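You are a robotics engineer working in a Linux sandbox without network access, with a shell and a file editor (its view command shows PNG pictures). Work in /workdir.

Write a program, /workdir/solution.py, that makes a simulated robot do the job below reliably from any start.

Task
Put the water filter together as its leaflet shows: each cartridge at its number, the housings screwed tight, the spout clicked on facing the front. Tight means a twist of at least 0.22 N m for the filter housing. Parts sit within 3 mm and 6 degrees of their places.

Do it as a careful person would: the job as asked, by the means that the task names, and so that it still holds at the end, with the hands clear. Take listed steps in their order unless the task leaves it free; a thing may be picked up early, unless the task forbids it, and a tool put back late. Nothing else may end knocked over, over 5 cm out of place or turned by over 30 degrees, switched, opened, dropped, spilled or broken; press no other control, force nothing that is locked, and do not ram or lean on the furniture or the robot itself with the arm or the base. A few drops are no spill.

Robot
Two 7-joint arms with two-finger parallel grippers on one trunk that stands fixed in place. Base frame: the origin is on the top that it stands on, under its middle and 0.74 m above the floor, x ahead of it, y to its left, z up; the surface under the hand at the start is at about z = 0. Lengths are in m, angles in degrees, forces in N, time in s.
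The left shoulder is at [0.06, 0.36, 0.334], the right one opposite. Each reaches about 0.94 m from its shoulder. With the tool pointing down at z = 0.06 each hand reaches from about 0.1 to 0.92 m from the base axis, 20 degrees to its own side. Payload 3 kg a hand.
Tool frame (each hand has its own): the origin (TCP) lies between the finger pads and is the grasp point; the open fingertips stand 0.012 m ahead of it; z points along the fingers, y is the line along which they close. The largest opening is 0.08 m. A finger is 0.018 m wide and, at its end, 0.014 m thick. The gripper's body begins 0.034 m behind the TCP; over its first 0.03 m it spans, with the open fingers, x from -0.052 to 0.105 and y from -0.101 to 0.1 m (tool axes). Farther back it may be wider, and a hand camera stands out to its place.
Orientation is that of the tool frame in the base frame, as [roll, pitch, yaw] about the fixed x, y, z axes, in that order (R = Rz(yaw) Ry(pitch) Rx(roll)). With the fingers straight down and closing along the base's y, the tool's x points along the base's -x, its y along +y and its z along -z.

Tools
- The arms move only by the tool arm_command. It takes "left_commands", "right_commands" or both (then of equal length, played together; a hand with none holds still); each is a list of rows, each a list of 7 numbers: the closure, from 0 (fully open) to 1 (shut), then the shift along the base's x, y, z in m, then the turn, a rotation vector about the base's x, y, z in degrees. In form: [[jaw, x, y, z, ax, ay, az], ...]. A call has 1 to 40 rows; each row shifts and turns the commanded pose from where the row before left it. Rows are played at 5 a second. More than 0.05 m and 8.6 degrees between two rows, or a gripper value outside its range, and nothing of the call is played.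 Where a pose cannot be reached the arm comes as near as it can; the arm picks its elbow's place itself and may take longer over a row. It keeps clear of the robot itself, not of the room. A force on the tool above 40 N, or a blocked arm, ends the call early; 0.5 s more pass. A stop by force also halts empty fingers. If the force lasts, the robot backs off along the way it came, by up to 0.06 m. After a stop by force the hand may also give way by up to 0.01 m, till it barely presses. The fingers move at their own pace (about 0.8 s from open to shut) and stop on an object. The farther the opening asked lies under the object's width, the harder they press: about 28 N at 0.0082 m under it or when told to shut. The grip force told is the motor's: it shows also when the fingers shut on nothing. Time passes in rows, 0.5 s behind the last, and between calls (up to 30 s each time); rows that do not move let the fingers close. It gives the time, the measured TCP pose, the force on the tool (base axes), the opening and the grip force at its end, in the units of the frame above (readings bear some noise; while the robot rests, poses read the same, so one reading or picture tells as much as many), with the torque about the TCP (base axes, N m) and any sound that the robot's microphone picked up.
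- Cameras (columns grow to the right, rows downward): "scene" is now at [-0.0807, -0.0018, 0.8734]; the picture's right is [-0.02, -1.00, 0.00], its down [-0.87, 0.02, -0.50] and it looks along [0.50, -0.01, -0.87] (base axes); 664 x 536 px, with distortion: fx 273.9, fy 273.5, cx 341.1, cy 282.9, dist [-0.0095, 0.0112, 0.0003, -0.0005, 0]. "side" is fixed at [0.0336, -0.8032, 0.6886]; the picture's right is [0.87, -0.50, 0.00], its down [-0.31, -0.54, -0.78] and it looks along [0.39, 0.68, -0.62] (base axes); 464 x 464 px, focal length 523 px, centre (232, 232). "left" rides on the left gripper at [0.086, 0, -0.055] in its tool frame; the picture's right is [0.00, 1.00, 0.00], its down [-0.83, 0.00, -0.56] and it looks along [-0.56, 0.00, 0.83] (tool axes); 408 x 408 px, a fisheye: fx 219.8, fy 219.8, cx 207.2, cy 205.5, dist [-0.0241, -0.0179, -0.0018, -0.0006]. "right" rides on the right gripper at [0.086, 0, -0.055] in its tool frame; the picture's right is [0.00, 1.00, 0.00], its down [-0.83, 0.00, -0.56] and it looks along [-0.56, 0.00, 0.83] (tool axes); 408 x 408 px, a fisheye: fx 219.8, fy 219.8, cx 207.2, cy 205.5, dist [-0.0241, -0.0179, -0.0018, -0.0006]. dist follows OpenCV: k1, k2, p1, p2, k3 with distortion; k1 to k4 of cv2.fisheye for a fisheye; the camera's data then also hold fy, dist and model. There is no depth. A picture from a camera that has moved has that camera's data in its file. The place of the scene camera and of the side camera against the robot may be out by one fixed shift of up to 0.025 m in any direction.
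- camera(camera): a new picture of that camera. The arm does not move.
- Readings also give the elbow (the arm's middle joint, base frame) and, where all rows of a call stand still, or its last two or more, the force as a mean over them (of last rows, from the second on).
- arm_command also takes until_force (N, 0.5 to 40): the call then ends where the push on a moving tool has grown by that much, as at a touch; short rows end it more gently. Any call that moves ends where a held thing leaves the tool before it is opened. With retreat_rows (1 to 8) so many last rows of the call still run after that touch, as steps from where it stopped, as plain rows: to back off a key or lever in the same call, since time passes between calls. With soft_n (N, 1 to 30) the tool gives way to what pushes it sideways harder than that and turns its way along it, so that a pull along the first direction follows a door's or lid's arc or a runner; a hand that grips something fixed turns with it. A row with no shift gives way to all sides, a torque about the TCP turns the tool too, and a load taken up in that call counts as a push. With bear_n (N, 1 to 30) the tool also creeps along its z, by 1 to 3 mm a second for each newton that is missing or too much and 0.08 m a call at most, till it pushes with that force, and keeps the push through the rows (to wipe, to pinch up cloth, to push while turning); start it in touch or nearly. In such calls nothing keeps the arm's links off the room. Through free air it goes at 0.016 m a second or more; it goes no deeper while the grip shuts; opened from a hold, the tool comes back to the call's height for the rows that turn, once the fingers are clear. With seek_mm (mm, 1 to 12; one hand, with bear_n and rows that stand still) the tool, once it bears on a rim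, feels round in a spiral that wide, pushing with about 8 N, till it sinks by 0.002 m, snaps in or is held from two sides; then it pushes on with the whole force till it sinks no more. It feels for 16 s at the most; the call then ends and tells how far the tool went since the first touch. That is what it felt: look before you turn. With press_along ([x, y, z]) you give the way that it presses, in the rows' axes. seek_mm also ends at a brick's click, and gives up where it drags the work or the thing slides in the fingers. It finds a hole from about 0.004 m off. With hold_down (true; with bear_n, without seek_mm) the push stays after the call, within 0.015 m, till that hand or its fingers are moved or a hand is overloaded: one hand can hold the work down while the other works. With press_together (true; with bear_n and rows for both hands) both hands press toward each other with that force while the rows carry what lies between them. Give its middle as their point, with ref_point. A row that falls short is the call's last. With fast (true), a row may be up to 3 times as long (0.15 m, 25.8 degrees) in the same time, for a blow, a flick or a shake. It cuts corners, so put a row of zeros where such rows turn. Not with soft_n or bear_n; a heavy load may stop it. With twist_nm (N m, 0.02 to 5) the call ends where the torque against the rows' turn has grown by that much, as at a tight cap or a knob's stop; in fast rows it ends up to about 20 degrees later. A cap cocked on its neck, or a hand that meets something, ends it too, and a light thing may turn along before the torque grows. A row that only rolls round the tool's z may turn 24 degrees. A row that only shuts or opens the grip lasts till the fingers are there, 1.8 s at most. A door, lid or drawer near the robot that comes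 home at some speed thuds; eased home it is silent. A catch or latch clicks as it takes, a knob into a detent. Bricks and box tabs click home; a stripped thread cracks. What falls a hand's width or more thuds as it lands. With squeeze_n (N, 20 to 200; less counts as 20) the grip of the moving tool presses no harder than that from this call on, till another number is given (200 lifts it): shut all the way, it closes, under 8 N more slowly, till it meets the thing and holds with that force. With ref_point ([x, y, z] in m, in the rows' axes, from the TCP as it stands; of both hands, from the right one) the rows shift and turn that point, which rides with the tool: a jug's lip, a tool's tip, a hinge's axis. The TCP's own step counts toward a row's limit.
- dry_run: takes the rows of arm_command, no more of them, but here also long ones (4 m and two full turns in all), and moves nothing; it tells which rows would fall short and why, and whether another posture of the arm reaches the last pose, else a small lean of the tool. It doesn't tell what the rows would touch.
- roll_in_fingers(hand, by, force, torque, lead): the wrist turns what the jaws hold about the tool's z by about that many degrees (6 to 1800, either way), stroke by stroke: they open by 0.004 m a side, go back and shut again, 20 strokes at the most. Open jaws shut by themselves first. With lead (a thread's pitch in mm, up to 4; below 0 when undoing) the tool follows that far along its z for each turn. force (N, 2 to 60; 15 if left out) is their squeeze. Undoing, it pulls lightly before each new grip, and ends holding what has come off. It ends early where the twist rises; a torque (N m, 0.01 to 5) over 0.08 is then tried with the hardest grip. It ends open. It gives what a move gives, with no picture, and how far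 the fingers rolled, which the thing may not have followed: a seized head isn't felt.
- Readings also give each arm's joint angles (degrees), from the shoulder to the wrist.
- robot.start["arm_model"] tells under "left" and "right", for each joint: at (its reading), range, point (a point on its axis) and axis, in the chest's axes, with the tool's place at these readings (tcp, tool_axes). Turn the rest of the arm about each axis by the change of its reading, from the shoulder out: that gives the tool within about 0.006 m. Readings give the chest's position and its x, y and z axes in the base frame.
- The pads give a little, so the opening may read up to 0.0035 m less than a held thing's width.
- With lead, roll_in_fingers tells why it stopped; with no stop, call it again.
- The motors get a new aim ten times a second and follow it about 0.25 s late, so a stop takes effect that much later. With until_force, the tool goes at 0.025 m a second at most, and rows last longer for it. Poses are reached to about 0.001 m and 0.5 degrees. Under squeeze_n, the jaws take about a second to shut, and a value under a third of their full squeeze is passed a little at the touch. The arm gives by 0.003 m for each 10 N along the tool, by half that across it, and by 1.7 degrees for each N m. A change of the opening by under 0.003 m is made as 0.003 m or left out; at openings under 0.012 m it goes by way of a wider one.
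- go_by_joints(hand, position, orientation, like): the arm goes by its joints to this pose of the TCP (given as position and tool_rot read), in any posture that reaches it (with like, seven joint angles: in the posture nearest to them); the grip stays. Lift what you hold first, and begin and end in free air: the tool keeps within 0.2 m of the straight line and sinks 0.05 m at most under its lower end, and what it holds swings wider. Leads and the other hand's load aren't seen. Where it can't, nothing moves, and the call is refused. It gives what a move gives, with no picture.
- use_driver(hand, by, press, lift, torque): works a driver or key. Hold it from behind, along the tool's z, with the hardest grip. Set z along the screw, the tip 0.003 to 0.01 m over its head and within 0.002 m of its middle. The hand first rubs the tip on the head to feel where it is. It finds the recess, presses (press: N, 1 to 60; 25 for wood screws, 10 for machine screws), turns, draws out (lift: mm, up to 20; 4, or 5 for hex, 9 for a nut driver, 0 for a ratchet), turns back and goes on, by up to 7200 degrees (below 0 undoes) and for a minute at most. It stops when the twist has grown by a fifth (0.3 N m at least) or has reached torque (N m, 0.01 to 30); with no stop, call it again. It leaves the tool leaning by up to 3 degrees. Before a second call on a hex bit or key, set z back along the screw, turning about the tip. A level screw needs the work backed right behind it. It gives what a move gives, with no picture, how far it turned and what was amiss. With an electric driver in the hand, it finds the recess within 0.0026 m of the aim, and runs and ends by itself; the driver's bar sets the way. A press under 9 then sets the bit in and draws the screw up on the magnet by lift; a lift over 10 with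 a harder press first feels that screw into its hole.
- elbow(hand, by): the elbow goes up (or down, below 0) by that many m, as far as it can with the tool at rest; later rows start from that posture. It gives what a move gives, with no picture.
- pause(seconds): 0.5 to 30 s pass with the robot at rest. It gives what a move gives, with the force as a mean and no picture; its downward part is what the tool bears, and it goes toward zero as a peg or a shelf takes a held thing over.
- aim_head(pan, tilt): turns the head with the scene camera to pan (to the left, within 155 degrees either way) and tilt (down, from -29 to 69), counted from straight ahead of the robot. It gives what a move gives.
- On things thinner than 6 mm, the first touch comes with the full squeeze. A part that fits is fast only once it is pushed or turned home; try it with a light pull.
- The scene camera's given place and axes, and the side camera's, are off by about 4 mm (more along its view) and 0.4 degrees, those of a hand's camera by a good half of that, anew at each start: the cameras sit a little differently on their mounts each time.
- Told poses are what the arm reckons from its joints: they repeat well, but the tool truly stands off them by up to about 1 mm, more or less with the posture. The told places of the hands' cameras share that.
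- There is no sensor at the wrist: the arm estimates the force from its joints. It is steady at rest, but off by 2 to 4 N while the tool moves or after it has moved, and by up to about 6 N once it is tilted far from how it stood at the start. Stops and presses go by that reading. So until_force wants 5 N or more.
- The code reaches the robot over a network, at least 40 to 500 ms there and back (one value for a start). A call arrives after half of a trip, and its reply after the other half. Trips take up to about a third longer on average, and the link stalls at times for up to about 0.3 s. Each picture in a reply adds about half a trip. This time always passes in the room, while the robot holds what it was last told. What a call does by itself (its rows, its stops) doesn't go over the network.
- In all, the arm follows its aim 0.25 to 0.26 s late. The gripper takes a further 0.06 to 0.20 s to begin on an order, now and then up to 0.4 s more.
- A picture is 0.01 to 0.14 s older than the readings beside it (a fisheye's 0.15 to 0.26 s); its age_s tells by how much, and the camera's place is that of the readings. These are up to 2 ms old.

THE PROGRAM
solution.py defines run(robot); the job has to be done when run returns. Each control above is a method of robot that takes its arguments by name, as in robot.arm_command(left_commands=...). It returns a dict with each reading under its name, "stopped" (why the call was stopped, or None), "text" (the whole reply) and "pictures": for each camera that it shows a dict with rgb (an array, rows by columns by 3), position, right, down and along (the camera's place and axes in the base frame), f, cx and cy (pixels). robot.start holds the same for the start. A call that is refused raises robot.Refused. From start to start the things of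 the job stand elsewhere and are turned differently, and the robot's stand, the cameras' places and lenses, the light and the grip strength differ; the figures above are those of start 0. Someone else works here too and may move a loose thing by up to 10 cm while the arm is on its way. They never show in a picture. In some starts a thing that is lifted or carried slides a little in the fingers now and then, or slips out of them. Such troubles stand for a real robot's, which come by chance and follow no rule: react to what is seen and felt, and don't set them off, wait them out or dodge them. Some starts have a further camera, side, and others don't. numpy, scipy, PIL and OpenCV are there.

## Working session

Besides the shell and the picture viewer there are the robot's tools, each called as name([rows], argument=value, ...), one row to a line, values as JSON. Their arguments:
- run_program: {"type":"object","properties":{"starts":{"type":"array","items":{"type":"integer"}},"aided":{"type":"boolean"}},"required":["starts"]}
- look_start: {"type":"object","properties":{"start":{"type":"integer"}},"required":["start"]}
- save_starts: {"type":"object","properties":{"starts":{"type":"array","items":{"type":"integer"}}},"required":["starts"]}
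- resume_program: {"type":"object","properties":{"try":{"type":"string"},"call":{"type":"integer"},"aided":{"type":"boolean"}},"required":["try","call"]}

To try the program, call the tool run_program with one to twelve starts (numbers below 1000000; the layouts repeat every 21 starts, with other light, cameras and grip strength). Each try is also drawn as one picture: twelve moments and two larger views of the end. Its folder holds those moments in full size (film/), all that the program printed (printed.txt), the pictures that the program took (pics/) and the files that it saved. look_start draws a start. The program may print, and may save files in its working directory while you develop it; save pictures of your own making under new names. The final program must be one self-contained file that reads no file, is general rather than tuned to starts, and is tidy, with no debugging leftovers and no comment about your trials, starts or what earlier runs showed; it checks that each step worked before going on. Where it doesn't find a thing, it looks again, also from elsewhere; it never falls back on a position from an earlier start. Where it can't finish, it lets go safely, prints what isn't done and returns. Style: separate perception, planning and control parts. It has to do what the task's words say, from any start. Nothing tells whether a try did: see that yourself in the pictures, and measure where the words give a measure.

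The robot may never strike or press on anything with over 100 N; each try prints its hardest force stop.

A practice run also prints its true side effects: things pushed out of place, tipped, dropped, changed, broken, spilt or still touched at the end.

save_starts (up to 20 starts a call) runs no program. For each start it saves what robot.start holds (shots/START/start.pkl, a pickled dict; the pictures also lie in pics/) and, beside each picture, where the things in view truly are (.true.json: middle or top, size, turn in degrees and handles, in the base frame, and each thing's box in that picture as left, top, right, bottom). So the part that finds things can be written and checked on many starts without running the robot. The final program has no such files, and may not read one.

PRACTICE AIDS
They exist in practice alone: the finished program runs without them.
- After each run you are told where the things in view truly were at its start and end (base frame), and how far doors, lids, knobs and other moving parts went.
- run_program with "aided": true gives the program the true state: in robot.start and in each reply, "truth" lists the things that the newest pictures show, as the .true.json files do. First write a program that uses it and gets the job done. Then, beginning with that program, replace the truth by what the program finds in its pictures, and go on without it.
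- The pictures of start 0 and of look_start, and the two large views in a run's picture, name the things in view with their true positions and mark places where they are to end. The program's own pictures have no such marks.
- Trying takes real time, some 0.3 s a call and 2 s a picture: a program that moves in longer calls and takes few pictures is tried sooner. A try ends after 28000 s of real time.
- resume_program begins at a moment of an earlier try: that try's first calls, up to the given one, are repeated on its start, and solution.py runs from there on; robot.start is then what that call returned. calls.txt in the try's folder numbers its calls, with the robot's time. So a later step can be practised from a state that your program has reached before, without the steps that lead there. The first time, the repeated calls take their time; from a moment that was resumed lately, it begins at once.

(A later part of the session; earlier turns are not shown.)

```bash
cd /workdir && cat src/e_planning.py
```

```text
# ======================================================================================
# Planning
# ======================================================================================

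CLUTTER_TOP = 0.115
CORNER_FROM_BASE, NEAREST_CORNER = (0.46, -0.85), (0.72, -0.72)
LIFT = 0.15
CARRYING_HEIGHT = 0.17
PAD_TIP, PAD_HALF_WIDTH, FINGER_THICKNESS = 0.012, 0.009, 0.014
STEEPEST = -0.4
CAUTIONS = (1.0, 0.7, 0.45)
SPINS = [turn(Z, yaw) for yaw in range(0, 360, 15)]
JOINT_WEIGHTS = np.array([1.0, 1.0, 1.0, 1.0, 0.8, 0.6, 0.35])
READY = np.array([10.0, -20.0, 0.0, 125.0, 0.0, 75.0, -45.0])


def grip_width(kind):
    return {RING: 2 * RING_WALL, SPOUT: 0.022}.get(kind, 2 * kind.radius)


def grip_opening(kind):
    return grip_width(kind) + 2 * {RING: 0.0045, SPOUT: 0.008}.get(kind, 0.009)


class Grip:
    """A way to hold a part: the tool's pose in the part's frame, and a cost."""

    def __init__(self, kind, tool, cost=0.0):
        self.kind, self.tool, self.cost = kind, tool, cost
        self.hand_balls = np.vstack([HAND_BALLS, finger_balls(grip_opening(kind))])
        self.load_balls = load_balls(Thing(kind, inverse(tool)))

    @property
    def is_clear(self):
        """Whether the open hand gets into this grip without touching the part."""
        way = self.hand_balls[:, :3] - np.linspace(0, 0.06, 9)[:, None, None] * Z
        return (nearest_surface(self.kind.solids, carry(self.tool, way)) - self.hand_balls[:, 3]).min() > 0.002


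def grip_across(kind, height, yaw, tilt, depth=0.003, cost=0.0):
    """The pads meet the part's axis at that height, `depth` ahead of the TCP."""
    return Grip(kind, shift(0, 0, height) @ pointing_down(yaw, tilt) @ shift(0, 0, -depth), cost)


def pad_drop(tilt, depth):
    """How far the lowest corner of a tilted pad lies under the point of contact."""
    return (PAD_TIP - depth) * np.cos(np.radians(tilt)) + PAD_HALF_WIDTH * abs(np.sin(np.radians(tilt)))


@functools.cache
def upright_grips(kind):
    """Grips on a standing part; those of a round part may be spun about its axis."""
    tilts = (0, 15, -15, 28, -28, 38, -38, 48, -48)
    if kind is RING:
        depth = PAD_TIP - RING_WALL + 0.0005
        return [Grip(RING, shift(0, side * RING_RADIUS, 0.0005 + pad_drop(tilt, depth)) @ pointing_down(0, tilt)
                     @ shift(np.sign(tilt) * 0.005, 0, -depth), 12 * abs(tilt))
                for tilt in (0, 12, -12, 24, -24, 36, -36) for side in (1, -1)]
    if kind is CAP:
        return [grip_across(CAP, 0.0025 + pad_drop(tilt, 0.0065), 0, tilt, 0.0065, 4 * abs(tilt)) for tilt in tilts]
    if kind is SPOUT:
        grips = [grip_across(SPOUT, height, yaw, tilt, 0.005, 2 * abs(tilt) + 2 * abs(yaw % 180 - 90))
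                 for height, tilt in ((0.047, 0), (0.047, 25), (0.047, -25), (0.047, 40), (0.047, -40), (0.03, 45),
                                      (0.03, -45)) for yaw in range(0, 360, 15)]
        return [grip for grip in grips if grip.is_clear]
    return [grip_across(kind, kind.height - 0.016, 0, tilt, cost=4 * abs(tilt)) for tilt in tilts]


def lying_grips(part):
    """Grips across a part that lies on its side, clear of what it lies on. The slanted ones serve to stand it up."""
    kind, upward = part.kind, heading(part.pose[2, :2])
    depth = 0.0065 if kind in (SPOUT, CAP) else 0.003

    def height(tilt):
        if kind is CAP:
            return 0.0025 + pad_drop(tilt, depth)
        return 0.03 if kind is SPOUT else kind.height - 0.018 if tilt < 65 else 0.55 * kind.height

    costs = {tilt: 3 * abs(tilt - 45) for tilt in (45, 35, 28, 55, 62)} | {90: 0, 72: 60, 108: 60, 125: 120}
    grips = [grip_across(kind, height(tilt), upward + yaw + roll, side * tilt, depth, cost + 8 * abs(roll))
             for tilt, cost in costs.items() for yaw, side in ((0, 1), (180, -1)) for roll in (0, 9, -9, 18, -18)]
    tips = np.array(rectangle(0, 0, PAD_TIP, 2 * PAD_HALF_WIDTH, grip_opening(kind) + 2 * FINGER_THICKNESS))
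    return [grip for grip in grips if carry(part.pose @ grip.tool, tips)[:, 2].min() > part.floor + 0.0005]


def grips_on(part):
    if part.lean > 135:
        return [Grip(part.kind, part.kind.inverted @ grip.tool, grip.cost) for grip in upright_grips(part.kind)]
    return upright_grips(part.kind) if part.lean < 45 else lying_grips(part)


def resting_poses(grip, upright):
    """Poses over the origin in which a part can be stood up, or laid down, from that grip."""
    if upright:
        stances = [np.eye(4)]
    else:
        stances = LYING_SPOUTS if grip.kind is SPOUT else [grip.kind.lying @ turn(Z, -heading(grip.tool[:2, 2]))]
    return [spin @ stance for stance in stances if (stance @ grip.tool)[2, 2] < STEEPEST for spin in SPINS]


def load_balls(load):
    """Balls that cover a held part, in the frame in which its pose is given."""
    kind = load.kind
    if kind is RING:
        balls = np.c_[ring_of(10) * RING_RADIUS + RING_WALL * Z, np.full(10, 0.004)]
    else:
        radius = min(0.45 * kind.radius, kind.height / 2)
        levels = np.linspace(radius, kind.height - radius, int(kind.height / 0.02) + 1)
        balls = np.vstack([np.c_[ring_of(6) * (kind.radius - radius) + z * Z, np.full(6, radius)] for z in levels])
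    if kind is SPOUT:
        balls = np.vstack([balls, np.c_[SPOUT_TUBE, np.full(len(SPOUT_TUBE), 0.005)]])
    return np.c_[carry(load.pose, balls[:, :3]), balls[:, 3]]


class Reach:
    """A tool pose at work with the straight ways in and out, and once planned the arm and its posture to start from."""

    def __init__(self, tool, way_in, way_out, hand_balls, cost=0.0, grip=None, part=None, target=None):
        self.tool, self.way_in, self.way_out, self.hand_balls, self.cost = tool, way_in, way_out, hand_balls, cost
        self.grip, self.part, self.target = grip, part, target
        self.hand = self.joints = None


def back_way(tool, rise):
    """The way back along the fingers that rises by so much."""
    return tool[:3, 2] * rise / tool[2, 2]


def spun(pose, kind):
    return [pose @ spin for spin in SPINS] if kind.symmetric else [pose]


def pick_reaches(part, grips):
    poses = [part.pose] if 45 < part.lean < 135 else spun(part.pose, part.kind)
    tools = [(grip, pose @ grip.tool) for grip, pose in itertools.product(grips, poses)]
    return [Reach(tool, back_way(tool, LIFT), back_way(tool, LIFT), grip.hand_balls, grip.cost, grip, part)
            for grip, tool in tools if tool[2, 2] < STEEPEST]


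def place_reaches(grip, targets):
    """Ways to set the held part straight down at one of the target poses."""
    tools = [(target, target @ grip.tool) for target in targets]
    return [Reach(tool, (CARRYING_HEIGHT - target[2, 3]) * Z, back_way(tool, max(0.07, LIFT + PAD_TIP - tool[2, 3])),
                  grip.hand_balls, grip=grip, target=target) for target, tool in tools if tool[2, 2] < STEEPEST]


def bare_reaches(tools, opening, rise):
    """Ways for the empty hand straight down to one of the tool poses."""
    return [Reach(tool, rise * Z, rise * Z, np.vstack([HAND_BALLS, finger_balls(opening)]), cost) for tool, cost in tools]


def lookout(hand, side, turn_count=0):
    """A tool pose high above the table from which the hand's camera sees much of it; each turn has other ones."""
    x, yaw, tilt = ((0.46, 0, 22), (0.36, 25, 5), (0.52, -20, 30), (0.4, 0, 10))[turn_count % 4]
    sign = 1 if hand == "left" else -1
    return shift(x, sign * side, 0.36) @ pointing_down(sign * yaw, tilt)


def base_lookouts(base, arm):
    """Tool poses close above the base from which the camera sees it from three sides."""
    ahead = heading(base.middle - arm.shoulder)
    return [base.pose @ shift(*at, 0.18) @ pointing_down(ahead + yaw) for at, yaw in zip(NECKS, (45, -25, -95))]


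def effort(start, end):
    return length((end - start) * JOINT_WEIGHTS)


class Workspace:
    """What one arm has to keep clear of while the other stands still, and the ways through it."""

    def __init__(self, hand, arms, postures, things, caution=1.0):
        other = HANDS[hand == "left"]
        self.hand, self.arm, self.now, self.things, self.caution = hand, arms[hand], postures[hand], things, caution
        self.pedestals = [self.arm.pedestal, arms[other].pedestal]
        middles, self.other_radii = arms[other].placed_balls(postures[other], COARSE_HAND)
        self.other_middles = middles[0]
        self.corner = things[0].pose[:2, 3] + CORNER_FROM_BASE if things else NEAREST_CORNER
        self.random = np.random.default_rng(0)

    def room_gap(self, middles, radii):
        """The least distance from the things for each set of balls."""
        gaps = np.full(middles.shape[:2], 0.06)
        low = middles[..., 2] - radii < 0.33
        if low.any() and self.things:
            distances = np.min([thing.distance(middles[low]) for thing in self.things], axis=0)
            gaps[low] = distances - np.broadcast_to(radii, low.shape)[low]
        return gaps.min(1)

    def robot_slack(self, middles, radii):
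        """By how much each posture keeps the distances that the robot wants from itself."""
        def between(first, second, second_radii):
            squares = length(first)[..., None] ** 2 + length(second)[..., None, :] ** 2 \
                - 2 * first @ np.swapaxes(second, -1, -2)
            return (np.sqrt(np.maximum(squares, 0)) - second_radii).min(-1)

        links = len(self.arm.balls)
        outer, hand = slice(21, None), slice(links, None)
        walls = np.minimum(self.corner[0] - middles[:, 10:, 0], middles[:, 10:, 1] - self.corner[1])
        slack = [nearest_surface(self.pedestals, middles[:, 10:]) - radii[10:] - 0.043 * self.caution,
                 nearest_surface(POST, middles[:, 10:]) - radii[10:] - 0.015,
                 between(middles[:, 10:], self.other_middles, self.other_radii) - radii[10:] - 0.05 - 0.035 * self.caution,
                 between(middles[:, outer], middles[:, :10], radii[:10]) - radii[outer] - 0.005,
                 between(middles[:, hand], middles[:, :21], radii[:21]) - radii[hand] - 0.025 * self.caution,
                 middles[:, 5:25, 2] - radii[5:25] - 0.06,
                 walls - radii[10:] - 0.02 * self.caution]
        return np.concatenate(slack, axis=1).min(1)

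    def travel_slack(self, joints, tool_balls):
        middles, radii = self.arm.placed_balls(joints, np.vstack([COARSE_HAND, tool_balls]))
        height = (middles[:, 5:, 2] - radii[5:]).min(1) - CLUTTER_TOP
        return np.c_[self.robot_slack(middles, radii), self.room_gap(middles, radii) - 0.02, height]

    def straight(self, start, goal, tool_balls, least):
        joints = np.linspace(start, goal, int(np.abs(goal - start).max() / 2) + 2)
        return all((self.travel_slack(part, tool_balls) >= least).all() for part in (joints[::5], joints))

    def route(self, goal, tool_balls):
        """Postures to pass through, by straight moves of the joints, from the present one to the goal."""
        least = np.minimum(0, self.travel_slack([self.now, goal], tool_balls).min(0) - 0.003)

        def leg(start, end):
            if self.straight(start, end, tool_balls, least):
                return [end]
            spread = np.linspace(4, 35, 150)[:, None] / JOINT_WEIGHTS * self.random.normal(size=(150, 7))
            vias = start + self.random.uniform(0.15, 0.85, (150, 1)) * (end - start) + spread
            vias = np.clip(vias, self.arm.low + 8, self.arm.high - 8)
            vias = vias[(self.travel_slack(vias, tool_balls) > (0.005, 0.005, 0.04)).all(1)]
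            for via in sorted(vias, key=lambda via: effort(start, via) + effort(via, end))[:25]:
                if self.straight(start, via, tool_balls, least) and self.straight(via, end, tool_balls, least):
                    return [via, end]
            return None

        direct = leg(self.now, goal)
        if direct:
            return direct
        for middle in (READY, (READY + goal) / 2, (READY + self.now) / 2):
            first, second = leg(self.now, middle), leg(middle, goal)
            if first and second:
                return first + second
        return None

    def hand_gaps(self, reaches):
        """The least distance from everything, on the way out of each reach, of the open hand and of what it picks up."""
        def gaps_along(shares, balls_of):
            middles = np.concatenate([carry(reach.tool, balls_of(reach)[:, :3]) + np.outer(shares, reach.way_out)[:, None]
                                      for reach in reaches])
            return self.room_gap(middles, balls_of(reaches[0])[:, 3]).reshape(len(reaches), -1).min(1)

        part = reaches[0].part
        first = 0.02 if part and part.kind is RING else 0
        gaps = gaps_along((first, 0.08, 0.16, 0.3, 0.5, 0.75, 1), lambda reach: reach.hand_balls)
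        if part:
            gaps = np.minimum(gaps, gaps_along(np.linspace(0.1, 0.8, 6), lambda reach: reach.grip.load_balls) + 0.005)
        heights = [(carry(reach.tool, HAND_BALLS[:, :3])[:, 2] - HAND_BALLS[:, 3]).min() for reach in reaches]
        return np.minimum(gaps, np.array(heights) - 0.003)

    def follow(self, joints, tools, ways, balls):
        """Postures at the ends of straight ways from the tool poses, and the least slack on each."""
        slack, links = np.full(len(joints), np.inf), len(self.arm.balls)
        for share in (0, 0.2, 0.45, 0.7, 1):
            goals = tools.copy()
            goals[:, :3, 3] += share * ways
            joints, reached = self.arm.solve(goals, joints, rounds=8, margin=-9)
            middles, radii = self.arm.placed_balls(joints, balls)
            limits = np.minimum(joints - self.arm.low, self.arm.high - joints).min(1)
            slack = np.min([slack, self.robot_slack(middles, radii), (limits - 3) * 0.003, np.where(reached, 1, -1),
                            self.room_gap(middles[:, :links], radii[:links]) - 0.015], axis=0)
        return joints, slack

    def workable(self, reaches, guesses=5, wanted=8):
        """The cheapest of the reaches that the arm can make, each with its posture, best first."""
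        gaps = self.hand_gaps(reaches) if reaches else np.zeros(0)
        clear = np.flatnonzero(gaps >= 0.002)
        if not len(clear):
            return []
        index = np.repeat(clear, guesses + 2)
        starts = self.random.uniform(self.arm.low, self.arm.high, (len(clear), guesses + 2, 7))
        starts[:, :, 1:4] = (0, 0, 130) + 0.6 * (starts[:, :, 1:4] - (0, 0, 90))
        starts[:, 0], starts[:, 1, :6] = self.now, READY[:6]
        tools, ways_in, ways_out, costs = (np.array([getattr(reaches[i], name) for i in index])
                                           for name in ("tool", "way_in", "way_out", "cost"))
        halfway = tools.copy()
        halfway[:, :3, 3] += ways_in / 2
        joints, reached = self.arm.solve(halfway, starts.reshape(-1, 7))
        costs = costs + 0.5 * effort(self.now, joints) + effort(READY, joints) + 12000 * np.maximum(0, 0.014 - gaps[index])
        order = [k for k in np.argsort(costs) if reached[k]]
        balls, options = np.vstack([COARSE_HAND, reaches[0].hand_balls[len(HAND_BALLS)::2]]), []
        while order and len(options) < wanted:
            batch, order = order[:5 * wanted + 10], order[5 * wanted + 10:]
            entry, slack_in = self.follow(joints[batch], tools[batch], ways_in[batch], balls)
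            _, slack_out = self.follow(joints[batch], tools[batch], ways_out[batch], balls)
            for k, slack, posture in zip(batch, np.minimum(slack_in, slack_out), entry):
                if slack > 0:
                    option = copy.copy(reaches[index[k]])
                    option.hand, option.joints = self.hand, posture
                    option.cost = costs[k] + 3000 * max(0, 0.02 - slack)
                    options.append(option)
        return sorted(options, key=lambda option: option.cost)

    def free_roll(self, reach):
        """How far the last joint alone can turn the tool clockwise at the end of a reach, less a reserve."""
        arm = self.arm
        joints = arm.solve(reach.tool, reach.joints)[0] + np.outer(np.arange(0, 320, 10), arm.roll_sense * np.eye(7)[6])
        slack = self.robot_slack(*arm.placed_balls(joints, COARSE_HAND))
        in_range = (joints[:, 6] > arm.low[6] + 5) & (joints[:, 6] < arm.high[6] - 5)
        return 10 * np.argmin(np.r_[(slack > 0) & in_range, False]) - 45


def fits(kind, seat):
    return seat is not None and seat.kind is kind


def by_preference(plans):
    """Plans paired with degrees of caution: a longer way round is better than the closest squeeze."""
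    return [*itertools.product(plans, CAUTIONS[:-1]), *itertools.product(plans, CAUTIONS[-1:])]


def cheapest(reaches):
    return min(filter(None, reaches), key=lambda reach: reach.cost, default=None)


class Planner:
    """Chooses the part, the arm, the grip and the posture for each move. The arm that is not in use is parked."""

    def __init__(self, scene, hands):
        self.scene, self.hands, self.failed, self.barred, self.seatings = scene, hands, [], [], {}
        self.arms = {name: hand.arm for name, hand in hands.items()}
        self.parking = {name: arm.solve(lookout(name, 0.42), READY)[0][0] for name, arm in self.arms.items()}

    def workspace(self, hand, caution, ignored=()):
        things = [thing for thing in self.scene.things() if thing not in ignored]
        return Workspace(hand, self.arms, {**self.parking, hand: self.hands[hand].joints}, things, caution)

    def route(self, hand, goal):
        postures = {name: each.joints for name, each in self.hands.items()}
        load = self.hands[hand].load
        balls = np.vstack([finger_balls(self.hands[hand].gap)] + ([load_balls(load)] if load else []))
        for caution in CAUTIONS:
            route = Workspace(hand, self.arms, postures, self.scene.things(), caution).route(goal, balls)
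            if route:
                return route
        raise Barred(f"there is no clear way for the {hand} arm")

    def best(self, hand, reaches, caution, ignored=()):
        """The cheapest of the reaches that can be made. Those like one that has failed cost more or are left out."""
        def like(reach, others):
            return [other for other in others if other.hand == hand and length(reach.tool[:3, 3] - other.tool[:3, 3]) < 0.03]

        reaches = [copy.copy(reach) for reach in reaches if not like(reach, self.barred)]
        for reach in reaches:
            for failed in like(reach, self.failed):
                reach.cost += 300 * ramp(length(step_between(reach.tool, failed.tool)[3:]), 60, 10)
        return cheapest(self.workspace(hand, caution, ignored).workable(reaches))

    def best_of_both(self, reaches):
        found = (cheapest(self.best(hand, reaches, caution) for hand in HANDS) for caution in CAUTIONS)
        return next(filter(None, found), None)

    def out_of_the_way(self, part):
        """A part and the rest under it do not count as obstacles to picking it up."""
        return [part] + [thing for thing in self.scene.fixtures if thing.kind is REST and part.rests_on(thing)]

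    def is_clear(self, reach):
        ignored = self.out_of_the_way(reach.part) if reach.part else ()
        return self.workspace(reach.hand, 1.0, ignored).hand_gaps([reach])[0] > 0

    def seat_targets(self, seat):
        return spun(shift(0, 0, seat.entry + 0.004 if seat.kind is RING else 0) @ self.scene.place_of(seat), seat.kind)

    def seating(self, hand, grip, seat, caution):
        key = hand, grip.tool.tobytes(), caution
        if key not in self.seatings:
            self.seatings[key] = self.best(hand, place_reaches(grip, self.seat_targets(seat)), caution)
        return self.seatings[key]

    def picking(self, hand, part, grips, caution, ignored=()):
        return self.best(hand, pick_reaches(part, grips), caution, self.out_of_the_way(part) + list(ignored))

    def direct_pick(self, part, seat, caution, ignored=()):
        """The best way to pick a part up in a grip in which it can be seated."""
        picks = []
        for hand in HANDS:
            grips = [copy.copy(grip) for grip in grips_on(part) if self.seating(hand, grip, seat, caution)]
            for grip in grips:
                grip.cost += self.seating(hand, grip, seat, caution).cost
            picks.append(self.picking(hand, part, grips, caution, ignored))
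        return cheapest(picks)

    def free_spots(self):
        """Roomy places on the table near the base, best first."""
        spots = grid(np.arange(0.16, 0.6, 0.02), np.arange(-0.5, 0.51, 0.02), 0.01)
        room = np.minimum(nearest_surface(self.scene.things() + POST, spots),
                          nearest_surface([arm.pedestal for arm in self.arms.values()], spots) - 0.08)
        costs, chosen = 0.15 * length(spots - self.scene.base.middle) - np.minimum(room, 0.12), []
        for index in np.argsort(costs):
            if len(chosen) < 6 and room[index] > 0.07 and all(length(spots[index] - spot) > 0.08 for spot in chosen):
                chosen.append(spots[index] * (1, 1, 0))
        return chosen

    def leads_on(self, part, seat, caution, ignored):
        """Whether a part that stands there could be seated, or one that lies there could be stood up."""
        if part.lean < 45:
            return bool(self.direct_pick(part, seat, caution, ignored))
        slanted = [grip for grip in grips_on(part) if resting_poses(grip, upright=True)]
        return any(self.picking(hand, part, slanted, caution, ignored) for hand in HANDS)

    def staging(self, hand, grip, seat, caution, upright, part=None):
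        """A way to stand or lay a part on a free spot; the one for the seat has to be of use there."""
        for spot in self.free_spots():
            reaches = place_reaches(grip, [shift(spot) @ pose for pose in resting_poses(grip, upright)])
            for _ in range(1 if upright and grip.kind.symmetric else 4):
                reach = self.best(hand, reaches, caution, [part])
                if not reach:
                    break
                if not fits(grip.kind, seat) or self.leads_on(Thing(grip.kind, reach.target), seat, caution, [part]):
                    return reach
                reaches = [other for other in reaches if length(step_between(other.target, reach.target)[3:]) > 40]
        return None

    def staged_pick(self, part, seat, caution, upright=True):
        """The best way to pick a part up in a grip in which it can be put down elsewhere."""
        grips = {hand: [grip for grip in grips_on(part) if resting_poses(grip, upright)] for hand in HANDS}
        for _ in range(8):
            pick = cheapest(self.picking(hand, part, grips[hand], caution) for hand in HANDS)
            if not pick or self.staging(pick.hand, pick.grip, seat, caution, upright, part):
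                return pick
            grips[pick.hand].remove(pick.grip)
        return None

    def relaid_pick(self, part, seat, caution):
        """The same for a part that cannot be stood up from where it is, and is laid down another way first."""
        return self.staged_pick(part, seat, caution, upright=False) if part.lean > 45 else None

    def clearing_pick(self, part, seat, caution):
        """The best way to pick up a neighbour that keeps the hands from a part, or else one that stands close to it."""
        def frees(other):
            return any(self.picking(hand, part, grips_on(part), caution, [other]) for hand in HANDS)

        neighbours = sorted((other for other in self.scene.loose if other is not part),
                            key=lambda other: length(other.middle - part.middle))[:3]
        close = [other for other in neighbours if length(other.middle - part.middle) < 0.11]
        picks = (plan(other, seat, caution) for other in [*filter(frees, neighbours), *close]
                 for plan in (self.staged_pick, self.relaid_pick))
        return next(filter(None, picks), None)

    def next_pick(self, seat):
        """The best way to get a part for a seat; one that lies on that seat has to be the one."""
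        parts, self.seatings = [part for part in self.scene.loose if part.kind is seat.kind], {}
        parts = [part for part in parts if length((part.middle - self.scene.place_of(seat)[:3, 3])[:2]) < 0.03] or parts
        for plan, caution in by_preference((self.direct_pick, self.staged_pick, self.relaid_pick, self.clearing_pick)):
            pick = cheapest(plan(part, seat, caution) for part in parts)
            if pick:
                return pick
        raise Lost(f"no {seat.kind.name} is within reach")

    def next_place(self, hand, seat):
        """The way to seat what a hand holds, with True, or else to put it down on the table, with False."""
        load, self.seatings = self.hands[hand].load, {}
        grip = Grip(load.kind, inverse(load.pose))
        for goal, caution in by_preference(["seated"] * fits(load.kind, seat) + ["upright", "lying"]):
            if goal == "seated":
                reach = self.seating(hand, grip, seat, caution)
            else:
                reach = self.staging(hand, grip, seat, caution, goal == "upright")
            if reach:
                return reach, goal == "seated"
        raise Setback(f"there is no place for the {load.kind.name}")

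    def screwing(self, point, opening):
        """An upright reach for a point, from which the wrist has the longest clockwise stroke, and that stroke."""
        tools = [(shift(point) @ spin @ pointing_down(0), 0) for spin in SPINS[::2]]
        for caution in CAUTIONS:
            found = []
            for hand in HANDS:
                space = self.workspace(hand, caution)
                for reach in space.workable(bare_reaches(tools, opening, 0.09), wanted=30):
                    stroke = space.free_roll(reach)
                    reach.cost += 300 * sum(failed.hand == hand for failed in self.failed[-2:])
                    found += [(reach.cost + 1e5 / stroke, reach, stroke)] if stroke > 50 else []
            if found:
                return min(found, key=lambda option: option[0])[1:]
        raise Setback("no hand can turn the housing")
```

```bash
cd /workdir && cat src/f_control.py
```

```text
# ======================================================================================
# Control
# ======================================================================================

FULL_OPENING = 0.08
ROW_TURN, ROW_ROLL, MOST_ROWS = 8.0, 20.0, 40
BRISK, STEADY, CREEP = 0.025, 0.012, 0.002
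LONGEST_HOP = 75.0
SQUEEZE, RING_SQUEEZE = 40, 20


class Link:
    """Passes calls on to the robot and keeps its latest readings."""

    def __init__(self, robot):
        self.robot, self.reading, self.sounds = robot, robot.start, ""

    def call(self, control, **arguments):
        try:
            reply = getattr(self.robot, control)(**arguments)
        except self.robot.Refused as refusal:
            raise Barred(f"{control} was refused: {refusal}") from refusal
        if "left_position" in reply:
            self.reading = reply
            self.sounds += reply.get("heard") or ""
        return reply


class Hand:
    """One arm with its gripper: the readings and the elementary moves. `load` is what it holds, in the tool's frame."""

    def __init__(self, name, link):
        self.name, self.link, self.arm = name, link, Arm(name, link.reading)
        self.closure = float(np.clip(1 - self.gap / FULL_OPENING, 0, 1))
        self.load = None

    def read(self, quantity):
        return np.array(self.link.reading[f"{self.name}_{quantity}"])

    @property
    def pose(self):
        return frame(self.read("position"), Rotation.from_euler("xyz", self.read("tool_rot"), degrees=True).as_matrix())

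    @property
    def joints(self):
        return self.read("joint angles")

    @property
    def gap(self):
        return float(self.read("finger_gap"))

    @property
    def carried(self):
        return Thing(self.load.kind, self.pose @ self.load.pose)

    def grips(self, kind):
        return 0.5 * grip_width(kind) < self.gap < grip_width(kind) + 0.004

    def body(self):
        """Balls that cover the arm as it stands."""
        middles, radii = self.arm.placed_balls(self.joints, np.zeros((0, 4)))
        gripper = np.vstack([HAND_BALLS, finger_balls(self.gap)])
        return np.vstack([np.c_[middles[0], radii], np.c_[carry(self.pose, gripper[:, :3]), gripper[:, 3]],
                          STAND_BALLS + (*self.arm.shoulder[:2], 0, 0)])

    def rows(self, steps):
        return {f"{self.name}_commands": [[self.closure, *map(float, step)] for step in steps]}

    def play(self, steps, **options):
        """Plays the steps and tells why they were stopped, if they were."""
        for first in range(0, len(steps), MOST_ROWS):
            reply = self.link.call("arm_command", **self.rows(steps[first:first + MOST_ROWS]), **options)
            if reply["stopped"]:
                return reply["stopped"]
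        return None

    def steps_to(self, goal, pace):
        step = step_between(self.pose, goal)
        count = int(max(length(step[:3]) / pace, length(step[3:]) / ROW_TURN)) + 1
        return [step / count] * count

    def can_reach(self, *goals):
        """Whether the robot itself finds the straight ways through these poses open."""
        steps = [step_between(start, goal) for start, goal in zip((self.pose,) + goals, goals)]
        return "every row is in reach" in self.link.call("dry_run", **self.rows(steps))["text"]

    def glide(self, goal, pace=STEADY, **options):
        """A straight move through free air."""
        for _ in range(2):
            stop = self.play(self.steps_to(goal, pace), **options)
            if stop:
                raise Setback(f"the {self.name} hand was stopped: {stop}")
            if length(self.pose[:3, 3] - goal[:3, 3]) < 0.006:
                return
        raise Barred(f"the {self.name} hand fell short")

    def settle(self, goal, point=np.zeros(3), tolerance=0.0008, tries=4):
        """Corrects what is left after a move, until a point of the tool's frame is where it should be."""
        for _ in range(tries):
            step = step_between(self.pose, goal)
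            there = length(carry(goal, point) - carry(self.pose, point)) < tolerance and length(step[3:]) < 0.6
            if there or self.play(self.steps_to(stepped(self.pose, 0.8 * step), 2 * CREEP), until_force=12):
                return

    def feel_down(self, depth, force, pace=CREEP):
        """Creeps down and tells whether the push rose to that force."""
        return bool(self.play(self.steps_to(shift(0, 0, -depth) @ self.pose, pace), until_force=force))

    def roll(self, degrees, sink=0.0, pace=ROW_ROLL, **options):
        """Turns the tool about its own z and tells why that was stopped, if it was."""
        count = int(abs(degrees) / pace) + 1
        return self.play([np.r_[-sink * Z, degrees * self.pose[:3, 2]] / count] * count, **options)

    def rolled_since(self, pose, joints):
        """How far the tool has turned about its own z since it had that pose and posture."""
        by_wrist = self.arm.roll_sense * (self.joints[6] - joints[6])
        return by_wrist + (step_between(pose, self.pose)[3:] @ pose[:3, 2] - by_wrist + 180) % 360 - 180

    def wait(self, rows=1, **options):
        return self.play([np.zeros(6)] * rows, **options)

    def open_to(self, opening):
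        self.closure, self.load = float(np.clip(1 - opening / FULL_OPENING, 0, 1)), None
        if abs(self.gap - opening) > 0.001:
            self.wait()

    def clamp(self, squeeze):
        self.closure = 1.0
        self.wait(squeeze_n=squeeze)

    def let_go(self, opening):
        """Opens the fingers around a mounted part. One that has caught on it is rocked free."""
        self.open_to(opening)
        for tilt in (6, 9, 12):
            if self.gap < opening - 0.0011:
                self.rock(tilt)

    def rock(self, tilt):
        step = np.r_[0, 0, 0, tilt / 4 * self.pose[:3, 1]]
        self.play([step] * 4 + [-step] * 8 + [step] * 4)

    def hop(self, joints, splits=2):
        """A straight move of the joints, in shorter parts where it is long or the robot refuses it."""
        if effort(self.joints, joints) <= LONGEST_HOP:
            goal = self.arm.tool_poses(joints)[0]
            try:
                reply = self.link.call("go_by_joints", hand=self.name, position=goal[:3, 3].tolist(), like=joints.tolist(),
                                       orientation=Rotation.from_matrix(goal[:3, :3]).as_euler("xyz", degrees=True).tolist())
            except Barred:
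                if not splits:
                    raise
                splits -= 1
            else:
                if reply["stopped"]:
                    raise Setback(f"the {self.name} arm was stopped: {reply['stopped']}")
                return
        self.hop((self.joints + joints) / 2, splits)
        self.hop(joints, splits)

    def withdraw(self):
        """Rises clear of the table: straight up with a load, else back along the fingers."""
        if self.load:
            way = (CARRYING_HEIGHT - self.carried.floor) * Z
        else:
            way = back_way(self.pose, max(LIFT + PAD_TIP - self.pose[2, 3], 0.07 * (self.pose[2, 3] < 0.16)))
        if way[2] > 0.01:
            self.glide(shift(way) @ self.pose, BRISK)

    def tool_for(self, target):
        """The tool pose that brings the load to the target; a round load keeps its spin."""
        if self.load.kind.symmetric:
            axis, wanted = self.carried.pose[:3, 2], target[:3, 2]
            aligned = turn(unit(np.cross(axis, wanted)), angle_between(axis, wanted)) @ self.carried.pose
            target = frame(target[:3, 3], aligned[:3, :3])
        return target @ inverse(self.load.pose)


class Crew:
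    """Both hands at the table: looking, travelling, picking up and putting down."""

    def __init__(self, robot):
        self.link = Link(robot)
        self.hands = {name: Hand(name, self.link) for name in HANDS}
        self.cameras = {name: Camera(robot.start["pictures"][name]) for name in HANDS}
        self.scene = Scene()
        self.planner = Planner(self.scene, self.hands)
        self.calibrated, self.surveys = set(), 0
        self.hand, self.reach = self.hands["left"], None

    def held(self):
        return [hand.carried for hand in self.hands.values() if hand.load]

    def look(self, ignored=()):
        picture = self.link.call("camera", camera=self.hand.name)["pictures"][self.hand.name]
        body = np.vstack([hand.body() for hand in self.hands.values()] + [POST_BALLS, *map(load_balls, ignored)])
        return View(picture, self.cameras[self.hand.name], body, self.scene.things() + self.held())

    def move_arm(self, name, joints):
        hand = self.hands[name]
        if effort(hand.joints, joints) > 3:
            for posture in self.planner.route(name, joints):
                hand.hop(posture)

    def park(self, name):
        if effort(self.hands[name].joints, self.planner.parking[name]) > 15:
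            self.move_arm(name, self.planner.parking[name])

    def travel(self, name, joints):
        """Makes that hand the one at work, with the other out of its way, and brings it to a posture."""
        self.park(HANDS[name == "left"])
        self.hand = self.hands[name]
        self.move_arm(name, joints)

    def begin(self, reach):
        """Goes to the start of a reach and makes sure that the arm can go on from there."""
        if not reach:
            raise Setback("there is no way for a hand to get there")
        self.reach = reach
        self.travel(reach.hand, reach.joints)
        if not self.hand.can_reach(reach.tool):
            raise Barred(f"the {reach.hand} arm cannot make its reach")

    def view_from(self, name, tool):
        """Views from a tool pose: one, or none if the arm cannot get there."""
        reach = self.planner.best(name, bare_reaches([(tool, 0)], FULL_OPENING, 0.01), CAUTIONS[1])
        if not reach:
            return []
        self.travel(name, reach.joints)
        return [self.look(ignored=self.held())]

    def survey(self):
        """Looks over the whole table, from other places each time."""
        self.surveys += 1
        views = []
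        for side, name in (0.42, "right"), (0.42, "left"), (0.13, "left"), (0.13, "right"):
            views += self.view_from(name, lookout(name, side, self.surveys - 1))
            if side < 0.2 and name not in self.calibrated:
                self.scene.find_fixtures(views)
                for tool in base_lookouts(self.scene.base, self.hands[name].arm):
                    views += self.view_from(name, tool)
                self.scene.calibrate(self.cameras[name], [view for view in views if view.camera is self.cameras[name]])
                self.calibrated.add(name)
        self.scene.find_parts(views, [thing.kind for thing in self.held()])

    def follow_part(self, reach):
        """Looks at the part ahead of the hand and corrects the reach for it."""
        view, part, before = self.look(), reach.part, reach.part.pose
        self.scene.track(part, view)
        self.scene.track_neighbours(part.middle, view)
        step = step_between(reach.tool, part.pose @ inverse(before) @ reach.tool)
        if length(step[:3]) > 0.015 or length(step[3:]) > 15:
            self.reach = None
            raise Setback(f"the {part.kind.name} has moved")
        reach.tool = stepped(reach.tool, step)
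        if not self.planner.is_clear(reach):
            raise Setback(f"there is no room around the {part.kind.name}")

    def pick_up(self, reach):
        hand, part = self.hands[reach.hand], reach.part
        hand.open_to(grip_opening(part.kind))
        self.begin(reach)
        self.follow_part(reach)
        hand.glide(shift(back_way(reach.tool, 0.04)) @ reach.tool)
        self.follow_part(reach)
        if part.kind is RING:
            self.straddle_wall(reach.tool)
        else:
            hand.glide(reach.tool, 0.005, until_force=9)
            hand.settle(reach.tool, tolerance=0.001)
        in_hand = inverse(hand.pose) @ part.pose
        hand.clamp(RING_SQUEEZE if part.kind is RING else SQUEEZE)
        if not hand.grips(part.kind):
            hand.open_to(grip_opening(part.kind))
            raise Setback(f"the fingers missed the {part.kind.name}")
        self.scene.loose.remove(part)
        hand.load = Thing(part.kind, shift(0, (inverse(reach.grip.tool) - in_hand)[1] @ (*part.kind.middle, 1), 0) @ in_hand)
        hand.glide(shift(reach.way_out) @ hand.pose, 0.016)
        self.check_load(self.look())

    def straddle_wall(self, tool):
        """Brings the fingertips down on both sides of a ring's wall, to just above what the ring lies on."""
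        hand, above = self.hand, shift(0, 0, 0.007) @ tool
        hand.glide(above, 0.005, until_force=9)
        hand.settle(above, tolerance=0.0007)
        hand.feel_down(0.012, 5, 0.001)
        if hand.pose[2, 3] > tool[2, 3] + 0.003:
            raise Setback("the fingers did not get down beside the ring")
        hand.settle(frame((*tool[:2, 3], max(hand.pose[2, 3] + 0.0008, tool[2, 3] - 0.002)), tool[:3, :3]))

    def drop_ring(self):
        """Lets a ring fall around the neck under it. One that clings to the inner finger is stripped off on the rim."""
        hand, ring, start = self.hand, self.hand.load, self.hand.pose
        inward = unit((hand.carried.middle - start[:3, 3]) * (1, 1, 0))
        hand.open_to(0.0095)
        clinging = Thing(RING, shift(0, np.sign(ring.middle[1]) * (hand.gap / 2 - RING_WALL), 0) @ ring.pose)
        for tilt in (6, 10):
            if not is_in_hand(clinging, hand.pose, self.look()):
                return
            hand.glide(stepped(start, np.r_[-0.004 * inward, tilt * np.cross(Z, inward)]), 0.003)
            hand.feel_down(0.01, 5)
            hand.glide(start, 0.003)

    def check_load(self, view):
        """Makes sure that the part is still held, and finds how it lies in the fingers by now."""
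        hand = self.hand
        if not hand.grips(hand.load.kind):
            raise Lost(f"the {hand.load.kind.name} has left the fingers")
        hand.load = find_in_hand(hand.load, hand.pose, view) or hand.load

    def set_down(self, reach):
        """Puts the held part down on the table."""
        self.begin(reach)
        hand, view, kind = self.hand, self.look(), self.hand.load.kind
        self.check_load(view)
        self.scene.track_neighbours(reach.target[:3, 3], view, self.held())
        if nearest_surface(self.scene.things(), carry(reach.target, kind.skin)).min() < 0.005:
            raise Setback("the free spot has been taken")
        hand.glide(hand.tool_for(shift(0, 0, 0.01) @ reach.target))
        hand.feel_down(0.014, 6)
        if hand.carried.floor > 0.004:
            raise Setback(f"the {kind.name} did not reach the table")
        self.scene.loose.append(Thing(kind, frame((*hand.carried.pose[:2, 3], reach.target[2, 3]), reach.target[:3, :3])))
        hand.open_to(grip_opening(kind))
        hand.withdraw()

    def recover(self, setback):
        """Gets the hand at work into the clear after a setback, and tells whether it has lost its load."""
        hand = self.hand
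        if self.reach:
            (self.planner.barred if isinstance(setback, Barred) else self.planner.failed).append(self.reach)
        self.reach, loaded = None, bool(hand.load)
        for _ in range(2):
            if hand.load and not hand.grips(hand.load.kind):
                hand.load = None
            with contextlib.suppress(Setback):
                hand.withdraw()
        return loaded and not hand.load
```

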